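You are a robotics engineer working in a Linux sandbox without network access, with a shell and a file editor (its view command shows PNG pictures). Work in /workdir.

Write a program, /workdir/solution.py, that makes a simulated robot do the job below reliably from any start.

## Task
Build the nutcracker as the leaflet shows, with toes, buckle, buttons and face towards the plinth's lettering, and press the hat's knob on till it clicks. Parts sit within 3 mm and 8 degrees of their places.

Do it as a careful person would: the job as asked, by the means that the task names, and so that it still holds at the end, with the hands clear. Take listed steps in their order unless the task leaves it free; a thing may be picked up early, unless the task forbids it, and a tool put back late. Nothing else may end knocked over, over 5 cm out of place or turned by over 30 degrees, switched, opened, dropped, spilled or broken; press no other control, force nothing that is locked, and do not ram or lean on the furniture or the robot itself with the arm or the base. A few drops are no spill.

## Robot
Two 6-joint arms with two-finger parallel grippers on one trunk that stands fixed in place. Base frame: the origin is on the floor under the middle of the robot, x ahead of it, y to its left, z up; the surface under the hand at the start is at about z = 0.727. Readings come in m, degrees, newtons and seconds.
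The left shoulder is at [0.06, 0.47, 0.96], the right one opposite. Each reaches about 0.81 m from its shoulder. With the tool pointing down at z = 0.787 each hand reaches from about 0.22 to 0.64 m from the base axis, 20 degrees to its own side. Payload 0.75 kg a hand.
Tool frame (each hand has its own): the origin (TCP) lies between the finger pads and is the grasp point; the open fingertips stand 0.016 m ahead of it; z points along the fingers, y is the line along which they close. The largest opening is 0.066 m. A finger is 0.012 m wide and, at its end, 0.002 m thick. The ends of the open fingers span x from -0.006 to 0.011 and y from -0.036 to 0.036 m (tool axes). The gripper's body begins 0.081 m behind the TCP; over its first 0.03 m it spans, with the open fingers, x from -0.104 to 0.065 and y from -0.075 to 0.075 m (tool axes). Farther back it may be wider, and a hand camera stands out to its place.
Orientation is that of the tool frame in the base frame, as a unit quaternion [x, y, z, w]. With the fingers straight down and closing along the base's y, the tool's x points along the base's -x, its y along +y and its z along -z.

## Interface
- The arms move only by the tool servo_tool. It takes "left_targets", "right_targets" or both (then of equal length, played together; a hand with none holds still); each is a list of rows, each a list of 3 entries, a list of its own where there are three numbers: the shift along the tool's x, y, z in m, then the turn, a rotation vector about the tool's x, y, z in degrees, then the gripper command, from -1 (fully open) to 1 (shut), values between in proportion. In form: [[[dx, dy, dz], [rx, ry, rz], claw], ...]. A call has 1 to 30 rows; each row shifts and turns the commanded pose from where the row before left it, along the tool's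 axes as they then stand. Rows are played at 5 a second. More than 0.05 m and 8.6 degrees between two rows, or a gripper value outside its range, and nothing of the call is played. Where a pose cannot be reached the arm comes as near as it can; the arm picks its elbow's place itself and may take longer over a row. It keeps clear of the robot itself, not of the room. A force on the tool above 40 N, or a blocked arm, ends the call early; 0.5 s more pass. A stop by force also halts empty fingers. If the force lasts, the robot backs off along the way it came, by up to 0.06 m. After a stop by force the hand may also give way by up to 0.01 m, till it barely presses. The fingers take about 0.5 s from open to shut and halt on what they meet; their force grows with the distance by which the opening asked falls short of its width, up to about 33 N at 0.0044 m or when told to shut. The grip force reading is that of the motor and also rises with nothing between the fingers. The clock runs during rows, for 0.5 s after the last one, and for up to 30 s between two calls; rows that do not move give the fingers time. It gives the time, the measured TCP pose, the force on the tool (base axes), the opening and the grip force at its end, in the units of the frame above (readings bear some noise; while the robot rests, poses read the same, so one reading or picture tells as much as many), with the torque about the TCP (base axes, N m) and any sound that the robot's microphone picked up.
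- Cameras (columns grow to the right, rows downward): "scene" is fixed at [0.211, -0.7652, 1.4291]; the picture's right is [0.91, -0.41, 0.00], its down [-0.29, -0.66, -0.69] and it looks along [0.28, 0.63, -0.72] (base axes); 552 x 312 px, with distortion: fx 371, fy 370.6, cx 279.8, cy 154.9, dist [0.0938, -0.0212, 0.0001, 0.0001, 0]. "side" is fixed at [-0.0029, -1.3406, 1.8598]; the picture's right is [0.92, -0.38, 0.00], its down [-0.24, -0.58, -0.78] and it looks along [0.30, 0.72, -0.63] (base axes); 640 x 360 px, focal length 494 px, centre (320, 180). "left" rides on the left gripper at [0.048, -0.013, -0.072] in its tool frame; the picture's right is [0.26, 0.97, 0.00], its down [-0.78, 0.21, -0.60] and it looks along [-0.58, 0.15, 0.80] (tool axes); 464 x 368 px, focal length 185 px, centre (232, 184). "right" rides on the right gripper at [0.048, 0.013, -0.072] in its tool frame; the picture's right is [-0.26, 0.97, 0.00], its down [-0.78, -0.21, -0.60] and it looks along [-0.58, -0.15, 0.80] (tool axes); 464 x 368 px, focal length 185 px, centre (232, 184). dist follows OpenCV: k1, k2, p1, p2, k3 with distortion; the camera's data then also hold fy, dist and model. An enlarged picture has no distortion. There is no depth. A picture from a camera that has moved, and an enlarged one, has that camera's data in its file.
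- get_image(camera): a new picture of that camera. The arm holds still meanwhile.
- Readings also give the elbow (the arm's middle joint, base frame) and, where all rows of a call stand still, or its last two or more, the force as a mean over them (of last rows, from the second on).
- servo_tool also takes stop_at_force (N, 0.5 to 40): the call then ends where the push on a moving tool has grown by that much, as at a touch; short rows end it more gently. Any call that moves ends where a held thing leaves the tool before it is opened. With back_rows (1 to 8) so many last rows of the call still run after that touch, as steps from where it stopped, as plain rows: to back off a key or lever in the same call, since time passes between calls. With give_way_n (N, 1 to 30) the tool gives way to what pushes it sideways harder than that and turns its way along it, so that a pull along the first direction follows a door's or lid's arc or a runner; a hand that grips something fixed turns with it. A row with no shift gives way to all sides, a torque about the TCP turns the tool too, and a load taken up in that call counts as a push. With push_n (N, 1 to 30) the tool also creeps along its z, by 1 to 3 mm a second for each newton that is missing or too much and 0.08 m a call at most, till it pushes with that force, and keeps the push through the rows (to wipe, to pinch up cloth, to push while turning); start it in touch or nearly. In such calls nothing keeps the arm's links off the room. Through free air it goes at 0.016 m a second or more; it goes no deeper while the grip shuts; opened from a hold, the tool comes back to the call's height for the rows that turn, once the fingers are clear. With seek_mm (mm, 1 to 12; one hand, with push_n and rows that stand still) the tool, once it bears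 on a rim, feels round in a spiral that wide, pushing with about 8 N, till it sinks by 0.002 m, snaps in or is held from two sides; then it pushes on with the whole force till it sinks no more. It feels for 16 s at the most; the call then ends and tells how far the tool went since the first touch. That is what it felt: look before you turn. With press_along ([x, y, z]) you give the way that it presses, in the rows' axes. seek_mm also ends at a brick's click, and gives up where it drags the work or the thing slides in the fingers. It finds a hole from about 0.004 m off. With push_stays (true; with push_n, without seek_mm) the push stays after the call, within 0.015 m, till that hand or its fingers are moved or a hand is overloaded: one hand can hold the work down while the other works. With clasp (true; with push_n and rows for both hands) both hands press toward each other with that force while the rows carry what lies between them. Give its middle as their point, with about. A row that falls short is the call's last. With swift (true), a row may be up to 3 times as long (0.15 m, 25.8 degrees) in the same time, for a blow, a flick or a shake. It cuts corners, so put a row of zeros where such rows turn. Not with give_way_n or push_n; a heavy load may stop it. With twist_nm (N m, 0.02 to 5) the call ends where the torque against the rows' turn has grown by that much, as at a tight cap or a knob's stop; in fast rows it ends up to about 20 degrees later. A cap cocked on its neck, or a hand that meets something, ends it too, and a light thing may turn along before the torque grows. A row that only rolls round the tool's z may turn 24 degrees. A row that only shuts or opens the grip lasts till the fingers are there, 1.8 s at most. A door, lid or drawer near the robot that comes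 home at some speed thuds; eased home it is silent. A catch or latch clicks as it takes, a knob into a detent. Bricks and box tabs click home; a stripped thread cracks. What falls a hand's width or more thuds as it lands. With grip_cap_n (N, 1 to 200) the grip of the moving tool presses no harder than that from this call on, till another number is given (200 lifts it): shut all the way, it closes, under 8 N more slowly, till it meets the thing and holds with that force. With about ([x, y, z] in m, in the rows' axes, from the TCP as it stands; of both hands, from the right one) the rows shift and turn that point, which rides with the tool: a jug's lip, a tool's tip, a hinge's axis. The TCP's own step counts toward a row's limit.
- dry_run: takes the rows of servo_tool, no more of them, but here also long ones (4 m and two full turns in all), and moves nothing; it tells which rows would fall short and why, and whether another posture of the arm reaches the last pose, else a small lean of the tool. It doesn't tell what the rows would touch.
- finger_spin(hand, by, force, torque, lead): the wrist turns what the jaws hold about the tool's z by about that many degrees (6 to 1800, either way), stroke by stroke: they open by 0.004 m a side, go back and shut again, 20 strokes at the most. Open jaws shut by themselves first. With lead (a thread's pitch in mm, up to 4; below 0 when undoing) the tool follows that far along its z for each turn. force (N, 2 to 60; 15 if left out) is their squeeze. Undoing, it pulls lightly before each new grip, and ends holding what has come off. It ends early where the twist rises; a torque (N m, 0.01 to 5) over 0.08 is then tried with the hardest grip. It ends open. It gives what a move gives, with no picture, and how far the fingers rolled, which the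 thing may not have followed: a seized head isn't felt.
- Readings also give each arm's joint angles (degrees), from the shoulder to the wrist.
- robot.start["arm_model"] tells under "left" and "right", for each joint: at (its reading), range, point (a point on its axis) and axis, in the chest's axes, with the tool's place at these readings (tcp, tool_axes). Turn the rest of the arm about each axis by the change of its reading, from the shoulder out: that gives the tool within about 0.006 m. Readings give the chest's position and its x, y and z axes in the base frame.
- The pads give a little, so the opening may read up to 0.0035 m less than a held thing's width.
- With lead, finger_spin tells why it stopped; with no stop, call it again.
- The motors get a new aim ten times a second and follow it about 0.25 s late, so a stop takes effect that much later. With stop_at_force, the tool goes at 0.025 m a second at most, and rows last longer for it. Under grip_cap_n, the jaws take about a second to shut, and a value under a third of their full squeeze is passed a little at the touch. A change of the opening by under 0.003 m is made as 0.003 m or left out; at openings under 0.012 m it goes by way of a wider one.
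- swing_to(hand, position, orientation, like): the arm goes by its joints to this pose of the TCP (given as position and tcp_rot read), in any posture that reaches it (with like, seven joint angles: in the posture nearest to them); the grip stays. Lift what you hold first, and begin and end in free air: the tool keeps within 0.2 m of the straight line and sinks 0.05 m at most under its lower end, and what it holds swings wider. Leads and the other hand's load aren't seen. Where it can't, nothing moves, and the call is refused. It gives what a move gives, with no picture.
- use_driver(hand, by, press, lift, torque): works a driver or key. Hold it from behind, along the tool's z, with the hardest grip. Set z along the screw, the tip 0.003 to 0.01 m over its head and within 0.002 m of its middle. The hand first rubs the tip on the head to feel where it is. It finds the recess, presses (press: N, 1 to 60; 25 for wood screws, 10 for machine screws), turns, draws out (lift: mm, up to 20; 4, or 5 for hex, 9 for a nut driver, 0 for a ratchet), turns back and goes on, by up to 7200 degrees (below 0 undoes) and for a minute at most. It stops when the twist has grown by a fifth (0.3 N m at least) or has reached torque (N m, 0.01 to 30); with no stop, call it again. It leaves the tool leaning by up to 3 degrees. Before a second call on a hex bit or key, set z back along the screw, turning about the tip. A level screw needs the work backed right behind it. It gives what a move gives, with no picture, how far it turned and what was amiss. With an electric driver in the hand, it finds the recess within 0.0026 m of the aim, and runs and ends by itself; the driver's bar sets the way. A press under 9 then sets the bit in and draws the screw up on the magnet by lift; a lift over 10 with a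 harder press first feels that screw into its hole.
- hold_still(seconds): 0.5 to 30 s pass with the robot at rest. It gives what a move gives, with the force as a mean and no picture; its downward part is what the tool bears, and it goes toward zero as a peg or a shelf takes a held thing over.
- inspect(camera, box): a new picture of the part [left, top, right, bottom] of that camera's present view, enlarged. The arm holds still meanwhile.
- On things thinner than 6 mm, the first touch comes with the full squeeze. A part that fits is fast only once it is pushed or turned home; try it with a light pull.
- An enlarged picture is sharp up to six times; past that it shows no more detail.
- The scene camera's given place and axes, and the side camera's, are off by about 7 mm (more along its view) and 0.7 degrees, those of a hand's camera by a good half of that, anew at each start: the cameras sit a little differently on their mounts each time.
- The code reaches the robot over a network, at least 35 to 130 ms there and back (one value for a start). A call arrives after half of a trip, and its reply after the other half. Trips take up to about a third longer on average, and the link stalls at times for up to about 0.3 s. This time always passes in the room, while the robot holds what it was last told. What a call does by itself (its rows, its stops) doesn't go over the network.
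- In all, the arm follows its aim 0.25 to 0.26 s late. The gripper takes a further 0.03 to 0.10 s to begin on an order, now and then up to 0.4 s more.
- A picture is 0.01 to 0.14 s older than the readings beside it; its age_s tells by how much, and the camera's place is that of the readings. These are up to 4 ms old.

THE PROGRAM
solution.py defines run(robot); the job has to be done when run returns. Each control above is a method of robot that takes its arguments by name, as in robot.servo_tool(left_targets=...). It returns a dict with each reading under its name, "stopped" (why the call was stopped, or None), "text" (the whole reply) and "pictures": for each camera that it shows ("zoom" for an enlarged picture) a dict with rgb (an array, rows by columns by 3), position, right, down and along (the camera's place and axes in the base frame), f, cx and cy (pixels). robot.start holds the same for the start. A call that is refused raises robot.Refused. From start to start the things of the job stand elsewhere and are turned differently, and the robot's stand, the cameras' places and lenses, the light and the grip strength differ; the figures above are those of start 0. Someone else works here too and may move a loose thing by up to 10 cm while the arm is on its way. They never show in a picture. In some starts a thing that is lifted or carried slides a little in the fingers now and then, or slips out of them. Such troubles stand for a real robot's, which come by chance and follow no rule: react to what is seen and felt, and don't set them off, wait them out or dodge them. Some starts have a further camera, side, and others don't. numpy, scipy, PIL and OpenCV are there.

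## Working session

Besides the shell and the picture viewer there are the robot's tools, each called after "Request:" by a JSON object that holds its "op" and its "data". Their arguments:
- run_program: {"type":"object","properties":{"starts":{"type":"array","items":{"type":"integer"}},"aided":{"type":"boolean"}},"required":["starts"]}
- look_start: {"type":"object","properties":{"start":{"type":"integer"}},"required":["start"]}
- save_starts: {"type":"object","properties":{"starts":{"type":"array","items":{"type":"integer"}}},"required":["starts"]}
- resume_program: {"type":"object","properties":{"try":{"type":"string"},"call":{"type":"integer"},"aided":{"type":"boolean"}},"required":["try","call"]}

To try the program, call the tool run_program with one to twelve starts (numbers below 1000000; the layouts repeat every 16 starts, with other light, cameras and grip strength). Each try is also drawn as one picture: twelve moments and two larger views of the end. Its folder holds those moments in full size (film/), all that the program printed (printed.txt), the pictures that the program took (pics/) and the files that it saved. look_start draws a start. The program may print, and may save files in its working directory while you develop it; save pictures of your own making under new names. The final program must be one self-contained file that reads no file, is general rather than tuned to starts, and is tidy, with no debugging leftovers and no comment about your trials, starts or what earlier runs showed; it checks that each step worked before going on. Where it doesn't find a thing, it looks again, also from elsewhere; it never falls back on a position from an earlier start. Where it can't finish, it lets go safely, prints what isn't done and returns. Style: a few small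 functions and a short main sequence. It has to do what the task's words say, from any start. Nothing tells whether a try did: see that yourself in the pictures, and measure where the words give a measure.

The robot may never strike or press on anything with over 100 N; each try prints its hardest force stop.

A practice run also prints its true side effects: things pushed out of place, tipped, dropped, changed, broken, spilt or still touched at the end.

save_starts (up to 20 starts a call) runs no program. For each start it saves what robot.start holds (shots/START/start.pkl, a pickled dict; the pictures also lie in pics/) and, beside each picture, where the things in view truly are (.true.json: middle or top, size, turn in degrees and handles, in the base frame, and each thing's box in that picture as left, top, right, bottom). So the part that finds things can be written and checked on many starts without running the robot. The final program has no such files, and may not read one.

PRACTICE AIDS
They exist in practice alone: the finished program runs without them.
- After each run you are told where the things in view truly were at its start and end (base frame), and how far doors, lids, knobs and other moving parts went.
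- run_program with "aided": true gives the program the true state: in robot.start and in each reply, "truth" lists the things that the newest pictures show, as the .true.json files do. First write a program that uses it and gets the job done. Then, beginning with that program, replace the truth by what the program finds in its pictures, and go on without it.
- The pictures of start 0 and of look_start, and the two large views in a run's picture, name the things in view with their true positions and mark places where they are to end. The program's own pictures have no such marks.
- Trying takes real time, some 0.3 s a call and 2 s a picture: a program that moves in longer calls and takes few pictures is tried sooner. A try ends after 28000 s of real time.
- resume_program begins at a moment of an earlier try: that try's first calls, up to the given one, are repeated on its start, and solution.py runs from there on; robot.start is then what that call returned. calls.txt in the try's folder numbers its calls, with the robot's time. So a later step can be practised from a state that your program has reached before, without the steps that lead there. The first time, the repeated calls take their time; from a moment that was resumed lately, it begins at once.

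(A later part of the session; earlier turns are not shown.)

```bash
cd /workdir && ls && wc -l src/* && cat src/a_geometry.py src/b_parts.py
```

```text
P.pkl
P_old.pkl
__pycache__
dev.py
exp1.py
gather.py
kin.py
pics
pm.py
py
runs
shots
simworld.py
solution.py
src
start0
tmp
truth.pkl
  160 src/a_geometry.py
   57 src/b_parts.py
  170 src/c_vision.py
  200 src/d_arm.py
  102 src/e_planning.py
  124 src/f_bench.py
  813 total
import copy
import functools
import itertools

import cv2
import numpy as np
from scipy.optimize import least_squares
from scipy.sparse.csgraph import dijkstra
from scipy.spatial import ConvexHull
from scipy.spatial.transform import Rotation

MM, DEG = 0.001, np.pi / 180
X, Y, Z = np.eye(3)
norm, inv = np.linalg.norm, np.linalg.inv


# ---------------------------------------------------------------- poses

def pose(turn=(0, 0, 0), at=(0, 0, 0)):
    """A 4x4 pose from a rotation (vector or matrix) and a position."""
    T, turn = np.eye(4), np.asarray(turn, float)
    T[:3, :3] = turn if turn.ndim == 2 else cv2.Rodrigues(turn)[0]
    T[:3, 3] = at
    return T


def spin(axis, angles):
    """The poses that turn about an axis by each of the angles."""
    K, angles = np.pad(np.cross(np.eye(3), axis), (0, 1)), np.asarray(angles, float)[..., None, None]
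    return np.eye(4) + np.sin(angles) * K + (1 - np.cos(angles)) * (K @ K)


def apply(T, points):
    return np.asarray(points) @ T[:3, :3].T + T[:3, 3]


def unit(v):
    return v / (norm(v, axis=-1, keepdims=True) + 1e-12)


def moved(T, step):
    """T shifted by step[:3] and turned about its own origin by step[3:]."""
    return pose(pose(step[3:])[:3, :3] @ T[:3, :3], T[:3, 3] + step[:3])


def raised(T, height):
    return pose(at=height * Z) @ T


def offset(A, B):
    """The step that moves pose A to pose B."""
    turn = Rotation.from_matrix(B[..., :3, :3] @ np.swapaxes(A[..., :3, :3], -1, -2))
    return np.concatenate([B[..., :3, 3] - A[..., :3, 3], turn.as_rotvec()], -1)


def spread(*sigmas):
    """The weight matrix of a pose that is known to so many mm (3 values) and degrees (3 values)."""
    return np.diag((np.repeat(sigmas, 6 // len(sigmas)) * np.repeat([MM, DEG], 3)) ** -2.0)


# ---------------------------------------------------------------- shapes

PAINTS = dict(none=(150, 130, 110), table=(185, 140, 95), grey=(120, 122, 128), green=(50, 115, 65),
              black=(35, 35, 37), gold=(185, 140, 45), white=(215, 212, 205), red=(170, 35, 35),
              wood=(215, 170, 120), blue=(45, 80, 160), skin=(205, 140, 105), hole=(55, 42, 32))
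PAINT = {name: i for i, name in enumerate(PAINTS)}


def lathe(*profile, at=(0, 0), oval=1.0, arc=(0, 360)):
    """Corner points of a round solid from (radius, height) pairs; arc is in degrees from the front (-y)."""
    count = int(np.ceil((arc[1] - arc[0]) / (9 if max(profile)[0] > 9 else 18)))
    angles = np.linspace(*arc, count + 1) * DEG
    return [(at[0] + r * np.sin(a), at[1] - oval * r * np.cos(a), z) for r, z in profile for a in angles]


def block(xs, ys, zs):
    return list(itertools.product(xs, ys, zs))


class Shape:
    """A union of convex, painted solids (given in mm), with points along their edges."""

    def __init__(self, spacing, *solids):
        self.solids, self.corners, edges = [], [], []
        for paint, points in solids:
            hull = ConvexHull(np.array(points) * MM)
            box = np.r_[np.c_[np.eye(3), -hull.max_bound], np.c_[-np.eye(3), hull.min_bound]]
            self.solids.append((PAINT[paint], np.unique(np.r_[hull.equations, box].round(7), axis=0)))
            self.corners.append(hull.points)
            edges += self.edge_points(hull, spacing * MM)
        self.points, self.tangents, self.left, self.right = np.reshape(edges, (-1, 4, 3)).transpose(1, 0, 2)
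        self.sharp = (self.left * self.right).sum(1) < np.cos(25 * DEG)
        self.corners = np.vstack(self.corners)
        self.half = np.ptp(self.corners, axis=0) / 2
        self.middle = self.corners.min(0) + self.half
        self.radius = norm(self.corners - self.middle, axis=1).max()
        spaced = np.unique(self.points // (12 * MM), axis=0, return_index=True)[1]
        self.balls = np.c_[self.points[spaced], np.full(len(spaced), 2 * MM)]

    @staticmethod
    def edge_points(hull, spacing):
        for face, (corners, neighbours) in enumerate(zip(hull.simplices, hull.neighbors)):
            for k, other in enumerate(neighbours):
                left, right = hull.equations[[face, other], :3]
                if other > face and left @ right < 0.99999:
                    a, b = hull.points[np.delete(corners, k)]
                    count = int(norm(b - a) / spacing + 0.8)
                    for i in range(count):
                        yield a + (b - a) * (i + 0.5) / count, unit(b - a), left, right


class Body:
    """A shape at a pose; a camera is a body without a shape."""

    def __init__(self, shape, T, name=''):
        self.shape, self.pose, self.name = shape, T, name

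    @property
    def middle(self):
        return apply(self.pose, self.shape.middle)

    @property
    def corners(self):
        return apply(self.pose, self.shape.corners)


def cast(bodies, origin, rays):
    """For each ray: 1 / depth, paint and index of the body that it meets first."""
    near, paint, which = np.zeros(len(rays)), np.zeros(len(rays), int), np.full(len(rays), -1)
    directions = unit(rays)
    for index, body in enumerate(bodies):
        to = body.middle - origin
        reach = to @ to - body.shape.radius ** 2
        chosen = np.flatnonzero(directions @ to > (np.sqrt(reach) if reach > 0 else -np.inf))
        if not len(chosen):
            continue
        start = np.r_[(origin - body.pose[:3, 3]) @ body.pose[:3, :3], 1]
        local = (rays[chosen] @ body.pose[:3, :3]).T.astype(np.float32)
        for colour, planes in body.shape.solids:
            height = planes @ start + 1e-12
            if height.max() > 0:
                scaled = (planes[:, :3] / -height[:, None]).astype(np.float32)
                enter, leave = (scaled[height > 0] @ local).min(0), (scaled[height < 0] @ local).max(0)
                hit = (enter > leave) & (enter > near[chosen])
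                near[chosen[hit]], paint[chosen[hit]], which[chosen[hit]] = enter[hit], colour, index
    return near, paint, which


def clearance(balls, bodies, enough=30 * MM):
    """How far each set of balls (..., ball, [x, y, z, radius]) stays from the bodies, up to enough."""
    flat = balls.reshape(-1, 4).astype(np.float32)
    gaps = np.full(len(flat), enough)
    for body in bodies:
        to_local = inv(body.pose @ pose(at=body.shape.middle)).astype(np.float32)
        local = to_local[:3, :3] @ flat[:, :3].T + to_local[:3, 3:]
        near = np.flatnonzero((np.abs(local) - body.shape.half[:, None]).max(0) < flat[:, 3] + gaps)
        points = np.vstack([local[:, near] + body.shape.middle[:, None], np.ones(len(near))]).astype(np.float32)
        for _, planes in body.shape.solids if len(near) else []:
            gaps[near] = np.minimum(gaps[near], (planes.astype(np.float32) @ points).max(0) - flat[near, 3])
    return gaps.reshape(balls.shape[:-1]).min(-1)


# ---------------------------------------------------------------- the kit (mm; every front faces -y)

def disc(paint, radius, low, high, **more):
    return paint, lathe((radius, low), (radius, high), **more)


def peg(radius, low, high, at=(0, 0)):
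    return 'wood', lathe((radius, low), (radius, high - 1.2), (radius - 1, high), at=at)


def slab(paint, xs, ys, zs, spacing=1000):
    return Shape(spacing, (paint, block(xs, ys, zs)))


SIDES = (-1, 1)
BOARD = slab('grey', (-330, 330), (-150, 150), (-12, 0), 5)
PLINTH = Shape(2, ('green', block((-85, 85), (-59.9, 59.9), (0, 29.7))), disc('wood', 17.1, 20, 29.72, at=(55, -25)),
               *[peg(3, 29.7, 125, (14 * s, 10)) for s in SIDES])
SHAPES = dict(
    boot=Shape(1, disc('black', 11.8, 0, 37), disc('gold', 12.5, 36, 41.8), disc('hole', 3.1, -0.02, 41.82),
               ('black', [p for y in (0, -18.8) for p in lathe((8, 0), (8, 9), (7.7, 10.3), (7.1, 11.2), (6.2, 11.8),
                                                               (5, 12.1), at=(0, y))])),
    leg=Shape(1, ('white', lathe((10.8, 0), (11.6, 0.9), (11.6, 39), (10.8, 39.9))), disc('hole', 3.1, -0.02, 39.92)),
    skirt=Shape(1, ('red', lathe((29, 0), (29, 23.4), (25, 24.1), oval=0.72)), disc('black', 29.1, 14.5, 23.4, oval=0.72),
                ('gold', block((-6, 6), (-22.3, -15), (14.2, 22.7))), ('wood', block((-9.9, 9.9), (-5.9, 5.9), (24.1, 34.5)))),
    chest=Shape(1, disc('red', 25.8, 0, 47, oval=0.77), peg(5, 54.7, 67),
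                ('red', block((-52, 52), (-6.4, 6.4), (47, 54.7)) + block((-45.6, 45.6), (-12.8, 12.8), (47, 54.7))),
                *[disc('gold', 26.5, z - 0.8, z + 0.8, oval=0.77, arc=(-28, 28)) for z in (10, 23, 36)],
                *[disc('wood', 8.7, 48, 54.72, at=(39 * s, 0)) for s in SIDES],
                *[disc('none', 7.7, 46.98, 54.74, at=(39 * s, 0)) for s in SIDES]),
    arm=Shape(1, disc('white', 7.4, 0, 11.7), disc('gold', 7.4, 11.7, 16.6), disc('red', 7.4, 16.6, 62),
              ('gold', lathe((11, 62), (11, 74), (7, 78)))),
    head=Shape(1, disc('white', 21, 0.6, 40.6), disc('wood', 20.7, 0, 41.2), peg(5, 41.2, 51.7), disc('hole', 5.2, -0.04, 5),
               disc('skin', 21.1, 8.5, 40.6, arc=(-63, 63)),
               ('skin', [(x, -z, y + 23.3) for x, y, z in lathe((3, 20), (1.7, 27.4))]),
               *[disc('black', 21.2, 16.3, 19.6, arc=sorted((5 * s, 32 * s))) for s in SIDES],
               *[disc('blue', 21.2, 28.3, 32.3, arc=sorted((18.5 * s, 28.5 * s))) for s in SIDES]),
    hat=Shape(1, ('black', lathe((22, 1), (22, 38.7), (20.1, 40.8))), disc('black', 23.9, 0, 3.4),
              disc('gold', 22.2, 6.9, 12.1), disc('wood', 20.1, 30, 40.82), peg(3, 40.8, 48.8)),
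    knob=Shape(0.8, ('gold', lathe((7, 0), (7.9, 1), (7.9, 13.5), (6.5, 17), (2, 23))), disc('hole', 3.4, -0.02, 5)),
    drum=Shape(1, disc('gold', 16, 0, 3.7), disc('blue', 15.7, 2, 33), disc('gold', 16, 30.7, 34.7),
               disc('white', 15.8, 33, 35)))

# Where each kind is gripped: the height on its axis, and its half widths there along x and y.
WAISTS = dict(boot=(32, 11.8, 11.8), leg=(28, 11.6, 11.6), skirt=(18, 29, 21.5), chest=(34, 25.8, 20), arm=(71, 11, 11),
              head=(28, 21, 21), hat=(26, 22, 22), knob=(10, 8, 8), drum=(26, 16, 16))
KEYED = ('boot', 'skirt', 'chest', 'head')

# The leaflet's steps: the part, what it goes on, its seat there, and how far it slides down to that seat.
STEPS = [('boot', 'plinth', (-14, 10, 30), 95), ('boot', 'plinth', (14, 10, 30), 95),
         ('leg', 'plinth', (-14, 10, 72), 53), ('leg', 'plinth', (14, 10, 72), 53),
         ('skirt', 'plinth', (0, 10, 112), 13), ('chest', 'skirt', (0, 0, 25), 10),
         ('arm', 'chest', (-39, 0, -7), 62), ('arm', 'chest', (39, 0, -7), 62),
         ('head', 'chest', (0, 0, 55), 12), ('hat', 'head', (0, 0, 42), 10), ('knob', 'hat', (0, 0, 41), 8),
         ('drum', 'plinth', (55, -25, 20), 10)]
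```

```bash
cd /workdir && cat src/c_vision.py src/d_arm.py
```

```text
# ---------------------------------------------------------------- measuring poses in pictures

TONES = np.array([[0.3, 0.5, 0.2], [1.0, -1.0, 0.0], [0.4, 0.4, -0.8]], np.float32)


def tones(rgb):
    """Lightness, redness and yellowness on a log scale, on which shade changes little but the first."""
    return np.log(np.asarray(rgb, np.float32) + 40) @ TONES.T


PAINT_TONES = tones(list(PAINTS.values()))


def sample(image, pixels):
    pixels = np.clip(pixels, -9, 9999).astype(np.float32)
    return cv2.remap(image, pixels, None, cv2.INTER_LINEAR, None, cv2.BORDER_REPLICATE).astype(np.float32)


def camera_pose(picture):
    axes = np.c_[picture['right'], picture['down'], picture['along']]
    return pose(Rotation.from_matrix(axes).as_matrix(), picture['position'])


class View:
    """A picture, with the camera (eye) that took it."""

    def __init__(self, picture, eye):
        self.rgb, self.eye, self.f = picture['rgb'], eye, picture['f']
        self.centre = np.array([picture['cx'], picture['cy']]) - 0.5
        self.size = np.array(self.rgb.shape[1::-1])
        self.smooth = cv2.GaussianBlur(np.asarray(self.rgb, np.uint8), (0, 0), 0.7)

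    def project(self, points):
        local = (points - self.eye.pose[:3, 3]) @ self.eye.pose[:3, :3]
        depth = np.maximum(local[..., 2:], 1e-4)
        return self.f * local[..., :2] / depth + self.centre, depth[..., 0]

    def rays(self, pixels):
        return np.c_[(pixels - self.centre) / self.f, np.ones(len(pixels))] @ self.eye.pose[:3, :3].T

    def cast(self, bodies, pixels):
        return cast(bodies + getattr(self.eye, 'blockers', []), self.eye.pose[:3, 3], self.rays(pixels))

    def shows(self, points, margin=4):
        pixels = self.project(points)[0]
        return ((pixels > margin) & (pixels < self.size - margin)).all(-1)


class Outline:
    """The edges of a body that a view should show, and the steps in colour found across each of them."""

    def __init__(self, view, body, scene):
        self.view, self.body, shape = view, body, body.shape
        sight = apply(inv(body.pose), view.eye.pose[:3, 3]) - shape.points
        left, right = (shape.left * sight).sum(1) > 0, (shape.right * sight).sum(1) > 0
        pixels, depth = view.project(apply(body.pose, shape.points))
        inside = ((pixels > 3) & (pixels < view.size - 4)).all(1)
        index = np.flatnonzero(inside & ((left != right) | (shape.sharp & left)))
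        index = index[np.unique((pixels[index] // 2) @ [1, 1000], return_index=True)[1]]
        pixels, depth = pixels[index], depth[index]
        along = unit(view.project(apply(body.pose, shape.points[index] + 1e-4 * shape.tangents[index]))[0] - pixels)
        across = along[:, ::-1] * [1, -1]
        sides = view.cast(scene, np.vstack([pixels - 0.4 * across, pixels + 0.4 * across]))
        near, paint, _ = (side.reshape(2, -1) for side in sides)
        seen = near.min(0) * (depth * (1 - 1 / view.f) - 0.1 * MM) < 1
        self.index, self.along, self.across, self.paint = index[seen], along[seen], across[seen], paint[:, seen]
        self.points = shape.points[self.index]

    def search(self, reach):
        """Rate every place within reach (pixels) across each edge point as the place of that edge."""
        self.start = self.view.project(apply(self.body.pose, self.points))[0]
        steps = np.arange(-reach - 2, reach + 3)
        line = self.start[:, None] + steps[:, None] * self.across[:, None]
        colours = sum(sample(self.view.smooth, line + k * self.along[:, None]) for k in (-1.2, 0, 1.2)) / 3
        strength = norm(colours[:, 2:] - colours[:, :-2], axis=2)
        before, here, after = strength[:, :-2], strength[:, 1:-1], strength[:, 2:]
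        self.places = steps[2:-2] + np.clip(0.5 * (after - before) / (np.abs(2 * here - before - after) + 1e-6), -1, 1)
        tone = tones(colours)
        self.merit = ((here >= before) & (here > after)) * self.rate(tone[:, 4:] - tone[:, :-4])

    def rate(self, change):
        """How well steps in tone across the edge points suit the paints on their two sides, from 0 to 1."""
        wanted = PAINT_TONES[self.paint[1]] - PAINT_TONES[self.paint[0]]
        wanted[:, 0] *= np.where(np.abs(wanted[:, 0]) > 0.6, 0.6, 0.1)
        agreement = (change * wanted[:, None]).sum(2) / (norm(wanted, axis=1)[:, None] ** 2 + 0.01)
        trust = np.clip(norm(wanted, axis=1)[:, None] / 0.2, 0, 0.9) * (self.paint > 0).all(0)[:, None]
        contrast = norm(change, axis=2) ** 2
        return contrast / (contrast + 0.08 ** 2) * (1 - trust + trust * np.clip(3 * agreement, 0, 1))

    def score(self, world, blur):
        """How well the edges suit the picture, blurred by that length, at each of many placings (point, placing)."""
        step = max(1.0, blur * self.scale)
        tone = tones(cv2.GaussianBlur(self.view.smooth, (0, 0), step / 2))
        pixels = self.view.project(world)[0]
        sides = [sample(tone, pixels + k * step * self.across[:, None]) for k in (-1, 1)]
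        return self.rate(0.4 * (sides[1] - sides[0])).sum(0)

    def match(self, width):
        """Miss (pixels), weight, position and the miss's slope for each point at the present poses."""
        world = apply(self.body.pose, self.points)
        pixels, depth = self.view.project(world)
        misses = self.places - ((pixels - self.start) * self.across).sum(1)[:, None]
        rating = self.merit * np.exp(-0.5 * (misses / width) ** 2)
        best = np.arange(len(world)), rating.argmax(1)
        slope = np.c_[self.view.f * self.across, -((pixels - self.view.centre) * self.across).sum(1)]
        return misses[best], rating[best], world, (slope / depth[:, None]) @ self.view.eye.pose[:3, :3].T


def solve(outlines, priors, widths):
    """Move the bodies and eyes in priors ({body: (pose, weight matrix)}) till the outlines fit; gives the covariance."""
    slot = {body: slice(6 * i, 6 * i + 6) for i, body in enumerate(priors)}
    for width in widths:
        H, g = np.zeros((6 * len(slot),) * 2), np.zeros(6 * len(slot))
        for body, (T, weight) in priors.items():
            H[slot[body], slot[body]], g[slot[body]] = weight, weight @ offset(body.pose, T)
        for outline in outlines:
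            pixels = max(0.8, width * outline.scale)
            miss, weight, world, slope = outline.match(pixels)
            J = np.zeros((len(miss), len(g)))
            for body, sign in ((outline.body, 1), (outline.view.eye, -1)):
                if body in slot:
                    J[:, slot[body]] = sign * np.c_[slope, np.cross(world - body.pose[:3, 3], slope)]
            weighted = J.T * weight / pixels ** 2
            H, g = H + weighted @ J, g + weighted @ miss
        step = np.linalg.solve(H, g)
        for body in priors:
            body.pose = moved(body.pose, step[slot[body]])
    return inv(H)


def outlines_of(views, bodies, scene, reach):
    outlines = [Outline(view, body, scene) for view in views for body in bodies]
    outlines = [outline for outline in outlines if len(outline.points) > 3]
    for outline in outlines:
        outline.scale = outline.view.f / np.median(outline.view.project(apply(outline.body.pose, outline.points))[1])
        outline.search(int(np.clip(2 * reach * outline.scale, 3, 60)))
    return outlines


def grid(reach, step, axes=(X, Y, Z)):
    """Shifts along the axes, one step apart, out to reach."""
    line = np.arange(-round(reach / step), round(reach / step) + 1) * step
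    shifts = np.array(list(itertools.product(line, repeat=len(axes)))) @ np.array(axes)
    return shifts[norm(shifts, axis=1) < 1.05 * reach]


def sweep(views, bodies, scene, shifts, blur):
    """Of the given shifts of the bodies, the one that suits the views best."""
    total = np.zeros(len(shifts))
    for outline in outlines_of(views, bodies, scene, 0):
        total += outline.score(apply(outline.body.pose, outline.points)[:, None] + shifts, blur)
    return shifts[(total - norm(shifts, axis=1)).argmax()]


def fit(views, bodies, scene, priors, reach):
    """Fit the bodies' edges to the views, from poses that are off by up to about reach."""
    while True:
        outlines = outlines_of(views, bodies, scene, reach)
        covariance = solve(outlines, priors, reach * np.geomspace(1, 0.25, 6))
        if reach < 0.6 * MM:
            return outlines, covariance
        reach /= 3


def support(outlines, body):
    """The share of a body's edges that the pictures bear out."""
    weights = [outline.match(1.0)[1] for outline in outlines if outline.body is body]
    return sum(w.sum() for w in weights) / (sum(len(w) for w in weights) + 10)


# ---------------------------------------------------------------- the arms

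UPPER_ARM, FOREARM, HAND = np.array([0.05955, 0, 0.3]), 0.3, 0.1997
LOW, HIGH = np.array([[-60, -100, 24, -168, 8, -168], [150, 69.3, 172, 168, 122, 168]]) * DEG
OPEN = 66 * MM


def rod(first, last):
    """Balls ([x, y, z, radius], given in mm) from first to last, close enough to form a rod."""
    first, span, shares = np.array(first), np.subtract(last, first), [0]
    while shares[-1] < 1:
        shares.append(shares[-1] + max(3, first[3] + span[3] * shares[-1]) / norm(span[:3]))
    return (first + np.outer(np.minimum(shares, 1), span)) * MM


def finger(side):
    wedge = block((-1.35, 8.65), (0, 1.5), (16,)) + block((-21.15, 19.15), (5.6, 26), (-38,))
    window = [(x, (16 - z) * 0.1037 + y, z) for x, z in ((2.35, -1.6), (-10.75, -37.5), (9.25, -37.5)) for y in (-0.02, 1)]
    return Shape(1.5, *[('black', np.array(points) * [1, side, 1]) for points in (wedge, window)])


def knuckle(side):
    points = [(x + 17.6, z, y - 51.5) for x, y, z in lathe((12, 5), (12, 27))[::3]]
    points += block((-20.4, 20.6), (4, 25), (-37,)) + block((-29.4,), (5, 27), (-55, -75))
    return Shape(1000, ('black', np.array(points) * [1, side, 1]))


JAWS = [(side, piece(side)) for piece in (finger, knuckle) for side in SIDES]
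PALM = Shape(1000, *[('black', block(*size)) for size in (((-32, 36), (-75, 75), (-103, -77)),
                                                          ((-112, -60), (-24, 24), (-135, -90)),
                                                          ((-70, 25), (-35, 35), (-220, -100)))])
SLEEVE = slab('black', (0, 300), (-35, 35), (-35, 35))
FINGER_BALLS = np.vstack([rod((3.7 + 4.2 * k, 0.9, 15.2, 0.9), (10.5 * k - 1, 15.8, -38, 10.4)) for k in (-1, 0, 1)]
                         + [rod((-18, 16, z, 12), (18, 16, z, 12)) for z in (-52, -70)])
PALM_BALLS = np.vstack([rod((x, -60, -89, 21), (x, 60, -89, 21)) for x in (-16, 20)]
                       + [rod((53, -13, -85, 20), (53, 13, -85, 20)), rod((-30, 0, -110, 33), (-88, 0, -112, 33)),
                          rod((-20, 0, -140, 55), (-20, 0, -195, 55))])
SLEEVE_BALLS = rod((0, 0, 0, 45), (270, 0, 0, 45))


def jaws(tool, width):
    return [Body(shape, tool @ pose(at=side * Y * width / 2)) for side, shape in JAWS]


def carried(T, balls):
    """The balls (..., ball, 4) of a frame at the poses T (..., 4, 4)."""
    centres = balls[..., :3] @ np.swapaxes(T[..., :3, :3], -1, -2) + T[..., None, :3, 3]
    return np.concatenate([centres, np.broadcast_to(balls[..., 3:], centres[..., :1].shape)], -1)


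def finger_balls(opening):
    balls = FINGER_BALLS + np.asarray(opening)[..., None, None] * [0, 0.5, 0, 0]
    return np.concatenate([balls, balls * [1, -1, 1, 1]], -2)


class Trouble(Exception):
    """A step did not go as planned."""


class Arm:
    """One arm with its camera. Its joints are the motors' readings plus offsets that calibrate() finds."""

    def __init__(self, robot, side):
        self.robot, self.side, self.reading = robot, side, robot.start
        self.sign = 1 if side == 'left' else -1
        self.shoulder = np.array([0.06, 0.47 * self.sign, 0.96])
        self.aim = np.delete(robot.start['arm_model'][side]['at'], 2) * DEG
        self.lags = np.array([[-0.12, -1.3, -0.3, -0.25, -0.45, -0.3], [0.12, 0.3, 0.6, 0.25, 0.05, 0.3]]) * DEG
        self.offsets, self.way, self.opening = np.zeros(6), np.ones(6, int), OPEN
        self.mount = self.given_mount = inv(self.pose) @ camera_pose(robot.start['pictures'][side])
        self.held = self.in_hand = None

    def links(self, joints):
        """Poses of the forearm and the tool at the joint angles (..., 6)."""
        q, up, ahead = np.moveaxis(joints, -1, 0), -self.sign * Z, -self.sign * X
        elbow = pose(at=self.shoulder) @ spin(up, q[0]) @ spin(Y, q[1]) @ pose(at=UPPER_ARM) @ spin(Y, q[2] - np.pi / 2)
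        wrist = elbow @ pose(at=FOREARM * X) @ spin(ahead, q[3]) @ spin(Y, q[4]) @ spin(ahead, q[5])
        return elbow, wrist @ pose(Y * np.pi / 2, HAND * X)

    def forward(self, joints):
        return self.links(joints)[1]

    def inverse(self, T):
        """Joint angles for tool poses (..., 4, 4); out of reach, the elbow comes out straight."""
        x, y, z = np.moveaxis(T[..., :3, 3] - HAND * T[..., :3, 2] - self.shoulder, -1, 0)
        upper, crook, out = norm(UPPER_ARM), np.arctan2(UPPER_ARM[0], UPPER_ARM[2]), np.hypot(x, y)
        bend = np.arccos(np.clip((out ** 2 + z ** 2 - upper ** 2 - FOREARM ** 2) / (2 * upper * FOREARM), -1, 1))
        lean = np.arctan2(out, z) - np.arctan2(FOREARM * np.sin(bend), upper + FOREARM * np.cos(bend))
        M = spin(Y, np.pi / 2 - lean - bend) @ spin(Z, -np.arctan2(y, x)) @ T @ spin(Y, -np.pi / 2)
        return np.stack([-self.sign * np.arctan2(y, x), lean - crook, bend + crook,
                         -self.sign * np.arctan2(M[..., 1, 0], -M[..., 2, 0]), np.arccos(np.clip(M[..., 0, 0], -1, 1)),
                         -self.sign * np.arctan2(M[..., 0, 1], M[..., 0, 2])], -1)

    def read(self, name):
        return np.array(self.reading[f'{self.side}_{name}'])

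    @property
    def joints(self):
        return self.inverse(pose(Rotation.from_quat(self.read('tcp_rot')).as_matrix(), self.read('position'))) + self.offsets

    @property
    def pose(self):
        return self.forward(self.joints)

    def balls(self, joints, opening):
        """Balls that enclose the forearm, the hand and its load at the joint angles (..., 6)."""
        forearm, tool = self.links(joints)
        balls = [carried(tool, finger_balls(opening)), carried(tool, PALM_BALLS), carried(forearm, SLEEVE_BALLS)]
        if self.held:
            balls.append(carried(tool @ self.in_hand, self.held.shape.balls))
        return np.concatenate(balls, -2)

    def bodies(self):
        """The fingers, the hand and the forearm as they stand."""
        forearm, tool = self.links(self.joints)
        return jaws(tool, self.read('grip_width')) + [Body(PALM, tool), Body(SLEEVE, forearm)]

    def play(self, aims, **options):
        """Command the motors through a list of joint angles, a row each."""
        poses = self.forward(np.vstack([self.aim, aims]))
        claw = float(np.clip(1 - 2 * self.opening / OPEN, -1, 1))
        rows = [[step[:3, 3].tolist(), Rotation.from_matrix(step[:3, :3]).as_rotvec(degrees=True).tolist(), claw]
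                for step in inv(poses[:-1]) @ poses[1:]]
        self.reading = self.robot.servo_tool(**{f'{self.side}_targets': rows}, **options)
        self.aim = np.array(aims[-1])
        if self.held:
            self.held.pose = self.pose @ self.in_hand
        if self.reading['stopped']:
            self.aim = self.joints - self.offsets
            raise Trouble(f'the {self.side} arm was stopped: {self.reading["stopped"]}')

    def glide(self, aim, pace=1.0, rest=2):
        """Ease the motors to an aim."""
        poses = self.forward(np.linspace(self.aim, aim, 9))
        steps = offset(poses[:-1], poses[1:]) * 8 * np.pi / 2
        count = int(max(norm(steps[:, :3], axis=1).max() / 0.045, norm(steps[:, 3:], axis=1).max() / (8 * DEG),
                        np.abs(aim - self.aim).max() / (7 * DEG)) / pace) + 1
        if count + rest > 30:
            self.glide((self.aim + aim) / 2, pace, 0)
            return self.glide(aim, pace, rest)
        share = (1 - np.cos(np.pi * np.minimum(np.arange(1, count + rest + 1) / count, 1))) / 2
        self.play(self.aim + share[:, None] * (aim - self.aim))

    def move(self, joints, pace=1.0, rest=1, learning=0.6):
        """Go to joint angles, aiming past them by the lag that each joint has shown in that direction."""
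        self.way = np.where(np.abs(joints - self.joints) > 0.03 * DEG, joints > self.joints, self.way)
        each = self.way, np.arange(6)
        self.glide(joints - self.offsets + self.lags[each], pace, rest)
        self.lags[each] += learning * np.clip(joints - self.joints, -DEG, DEG)

    def slide(self, goal, step=15 * MM):
        """Go straight to a tool pose, correcting the course after every step."""
        start = self.pose
        span = offset(start, goal)
        count = int(max(norm(span[:3]), 0.1 * norm(span[3:])) / step) + 1
        for k in range(1, count + 1):
            self.move(self.inverse(moved(start, span * k / count)), pace=0.3)

    def settle(self, goal, tolerance, tries=8):
        """Correct the tool's position till it is within tolerance of the goal, or twice that in height."""
        for _ in range(tries):
            if norm(offset(self.pose, goal)[:3] * [1, 1, 0.5]) < tolerance:
                return
            self.move(self.inverse(goal), pace=0.3)

    def grip(self, opening):
        self.opening = min(opening, OPEN)
        self.play([self.aim] * 3)


class Shot(Body):
    """An arm's camera where it stands now, with its whole picture."""

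    def __init__(self, arm, in_the_way=()):
        picture = arm.robot.get_image(camera=arm.side)['pictures'][arm.side]
        self.arm, self.in_the_way, self.width = arm, list(in_the_way), arm.read('grip_width')
        self.motors = arm.inverse(camera_pose(picture) @ inv(arm.given_mount))
        super().__init__(None, self.expected)
        self.whole = View(picture, self)

    @property
    def expected(self):
        """The camera's pose by the arm's joints."""
        return self.arm.forward(self.motors + self.arm.offsets) @ self.arm.mount

    @property
    def blockers(self):
        return jaws(self.pose @ inv(self.arm.mount), self.width) + self.in_the_way

    def enlarge(self, box):
        return View(self.arm.robot.inspect(camera=self.arm.side, box=np.round(box, 2).tolist())['pictures']['zoom'], self)

    def close_up(self, points, margin=6):
        """An enlarged view of the points."""
        size, pixels = self.whole.size, np.clip(self.whole.project(points)[0], 0, self.whole.size)
        half = size / 2 * np.clip(((np.ptp(pixels, axis=0) + 2 * margin) / size).max(), 1 / 6, 1)
        middle = np.clip((pixels.min(0) + pixels.max(0)) / 2, half, size - half)
        return self.enlarge(np.r_[middle - half, middle + half])
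```

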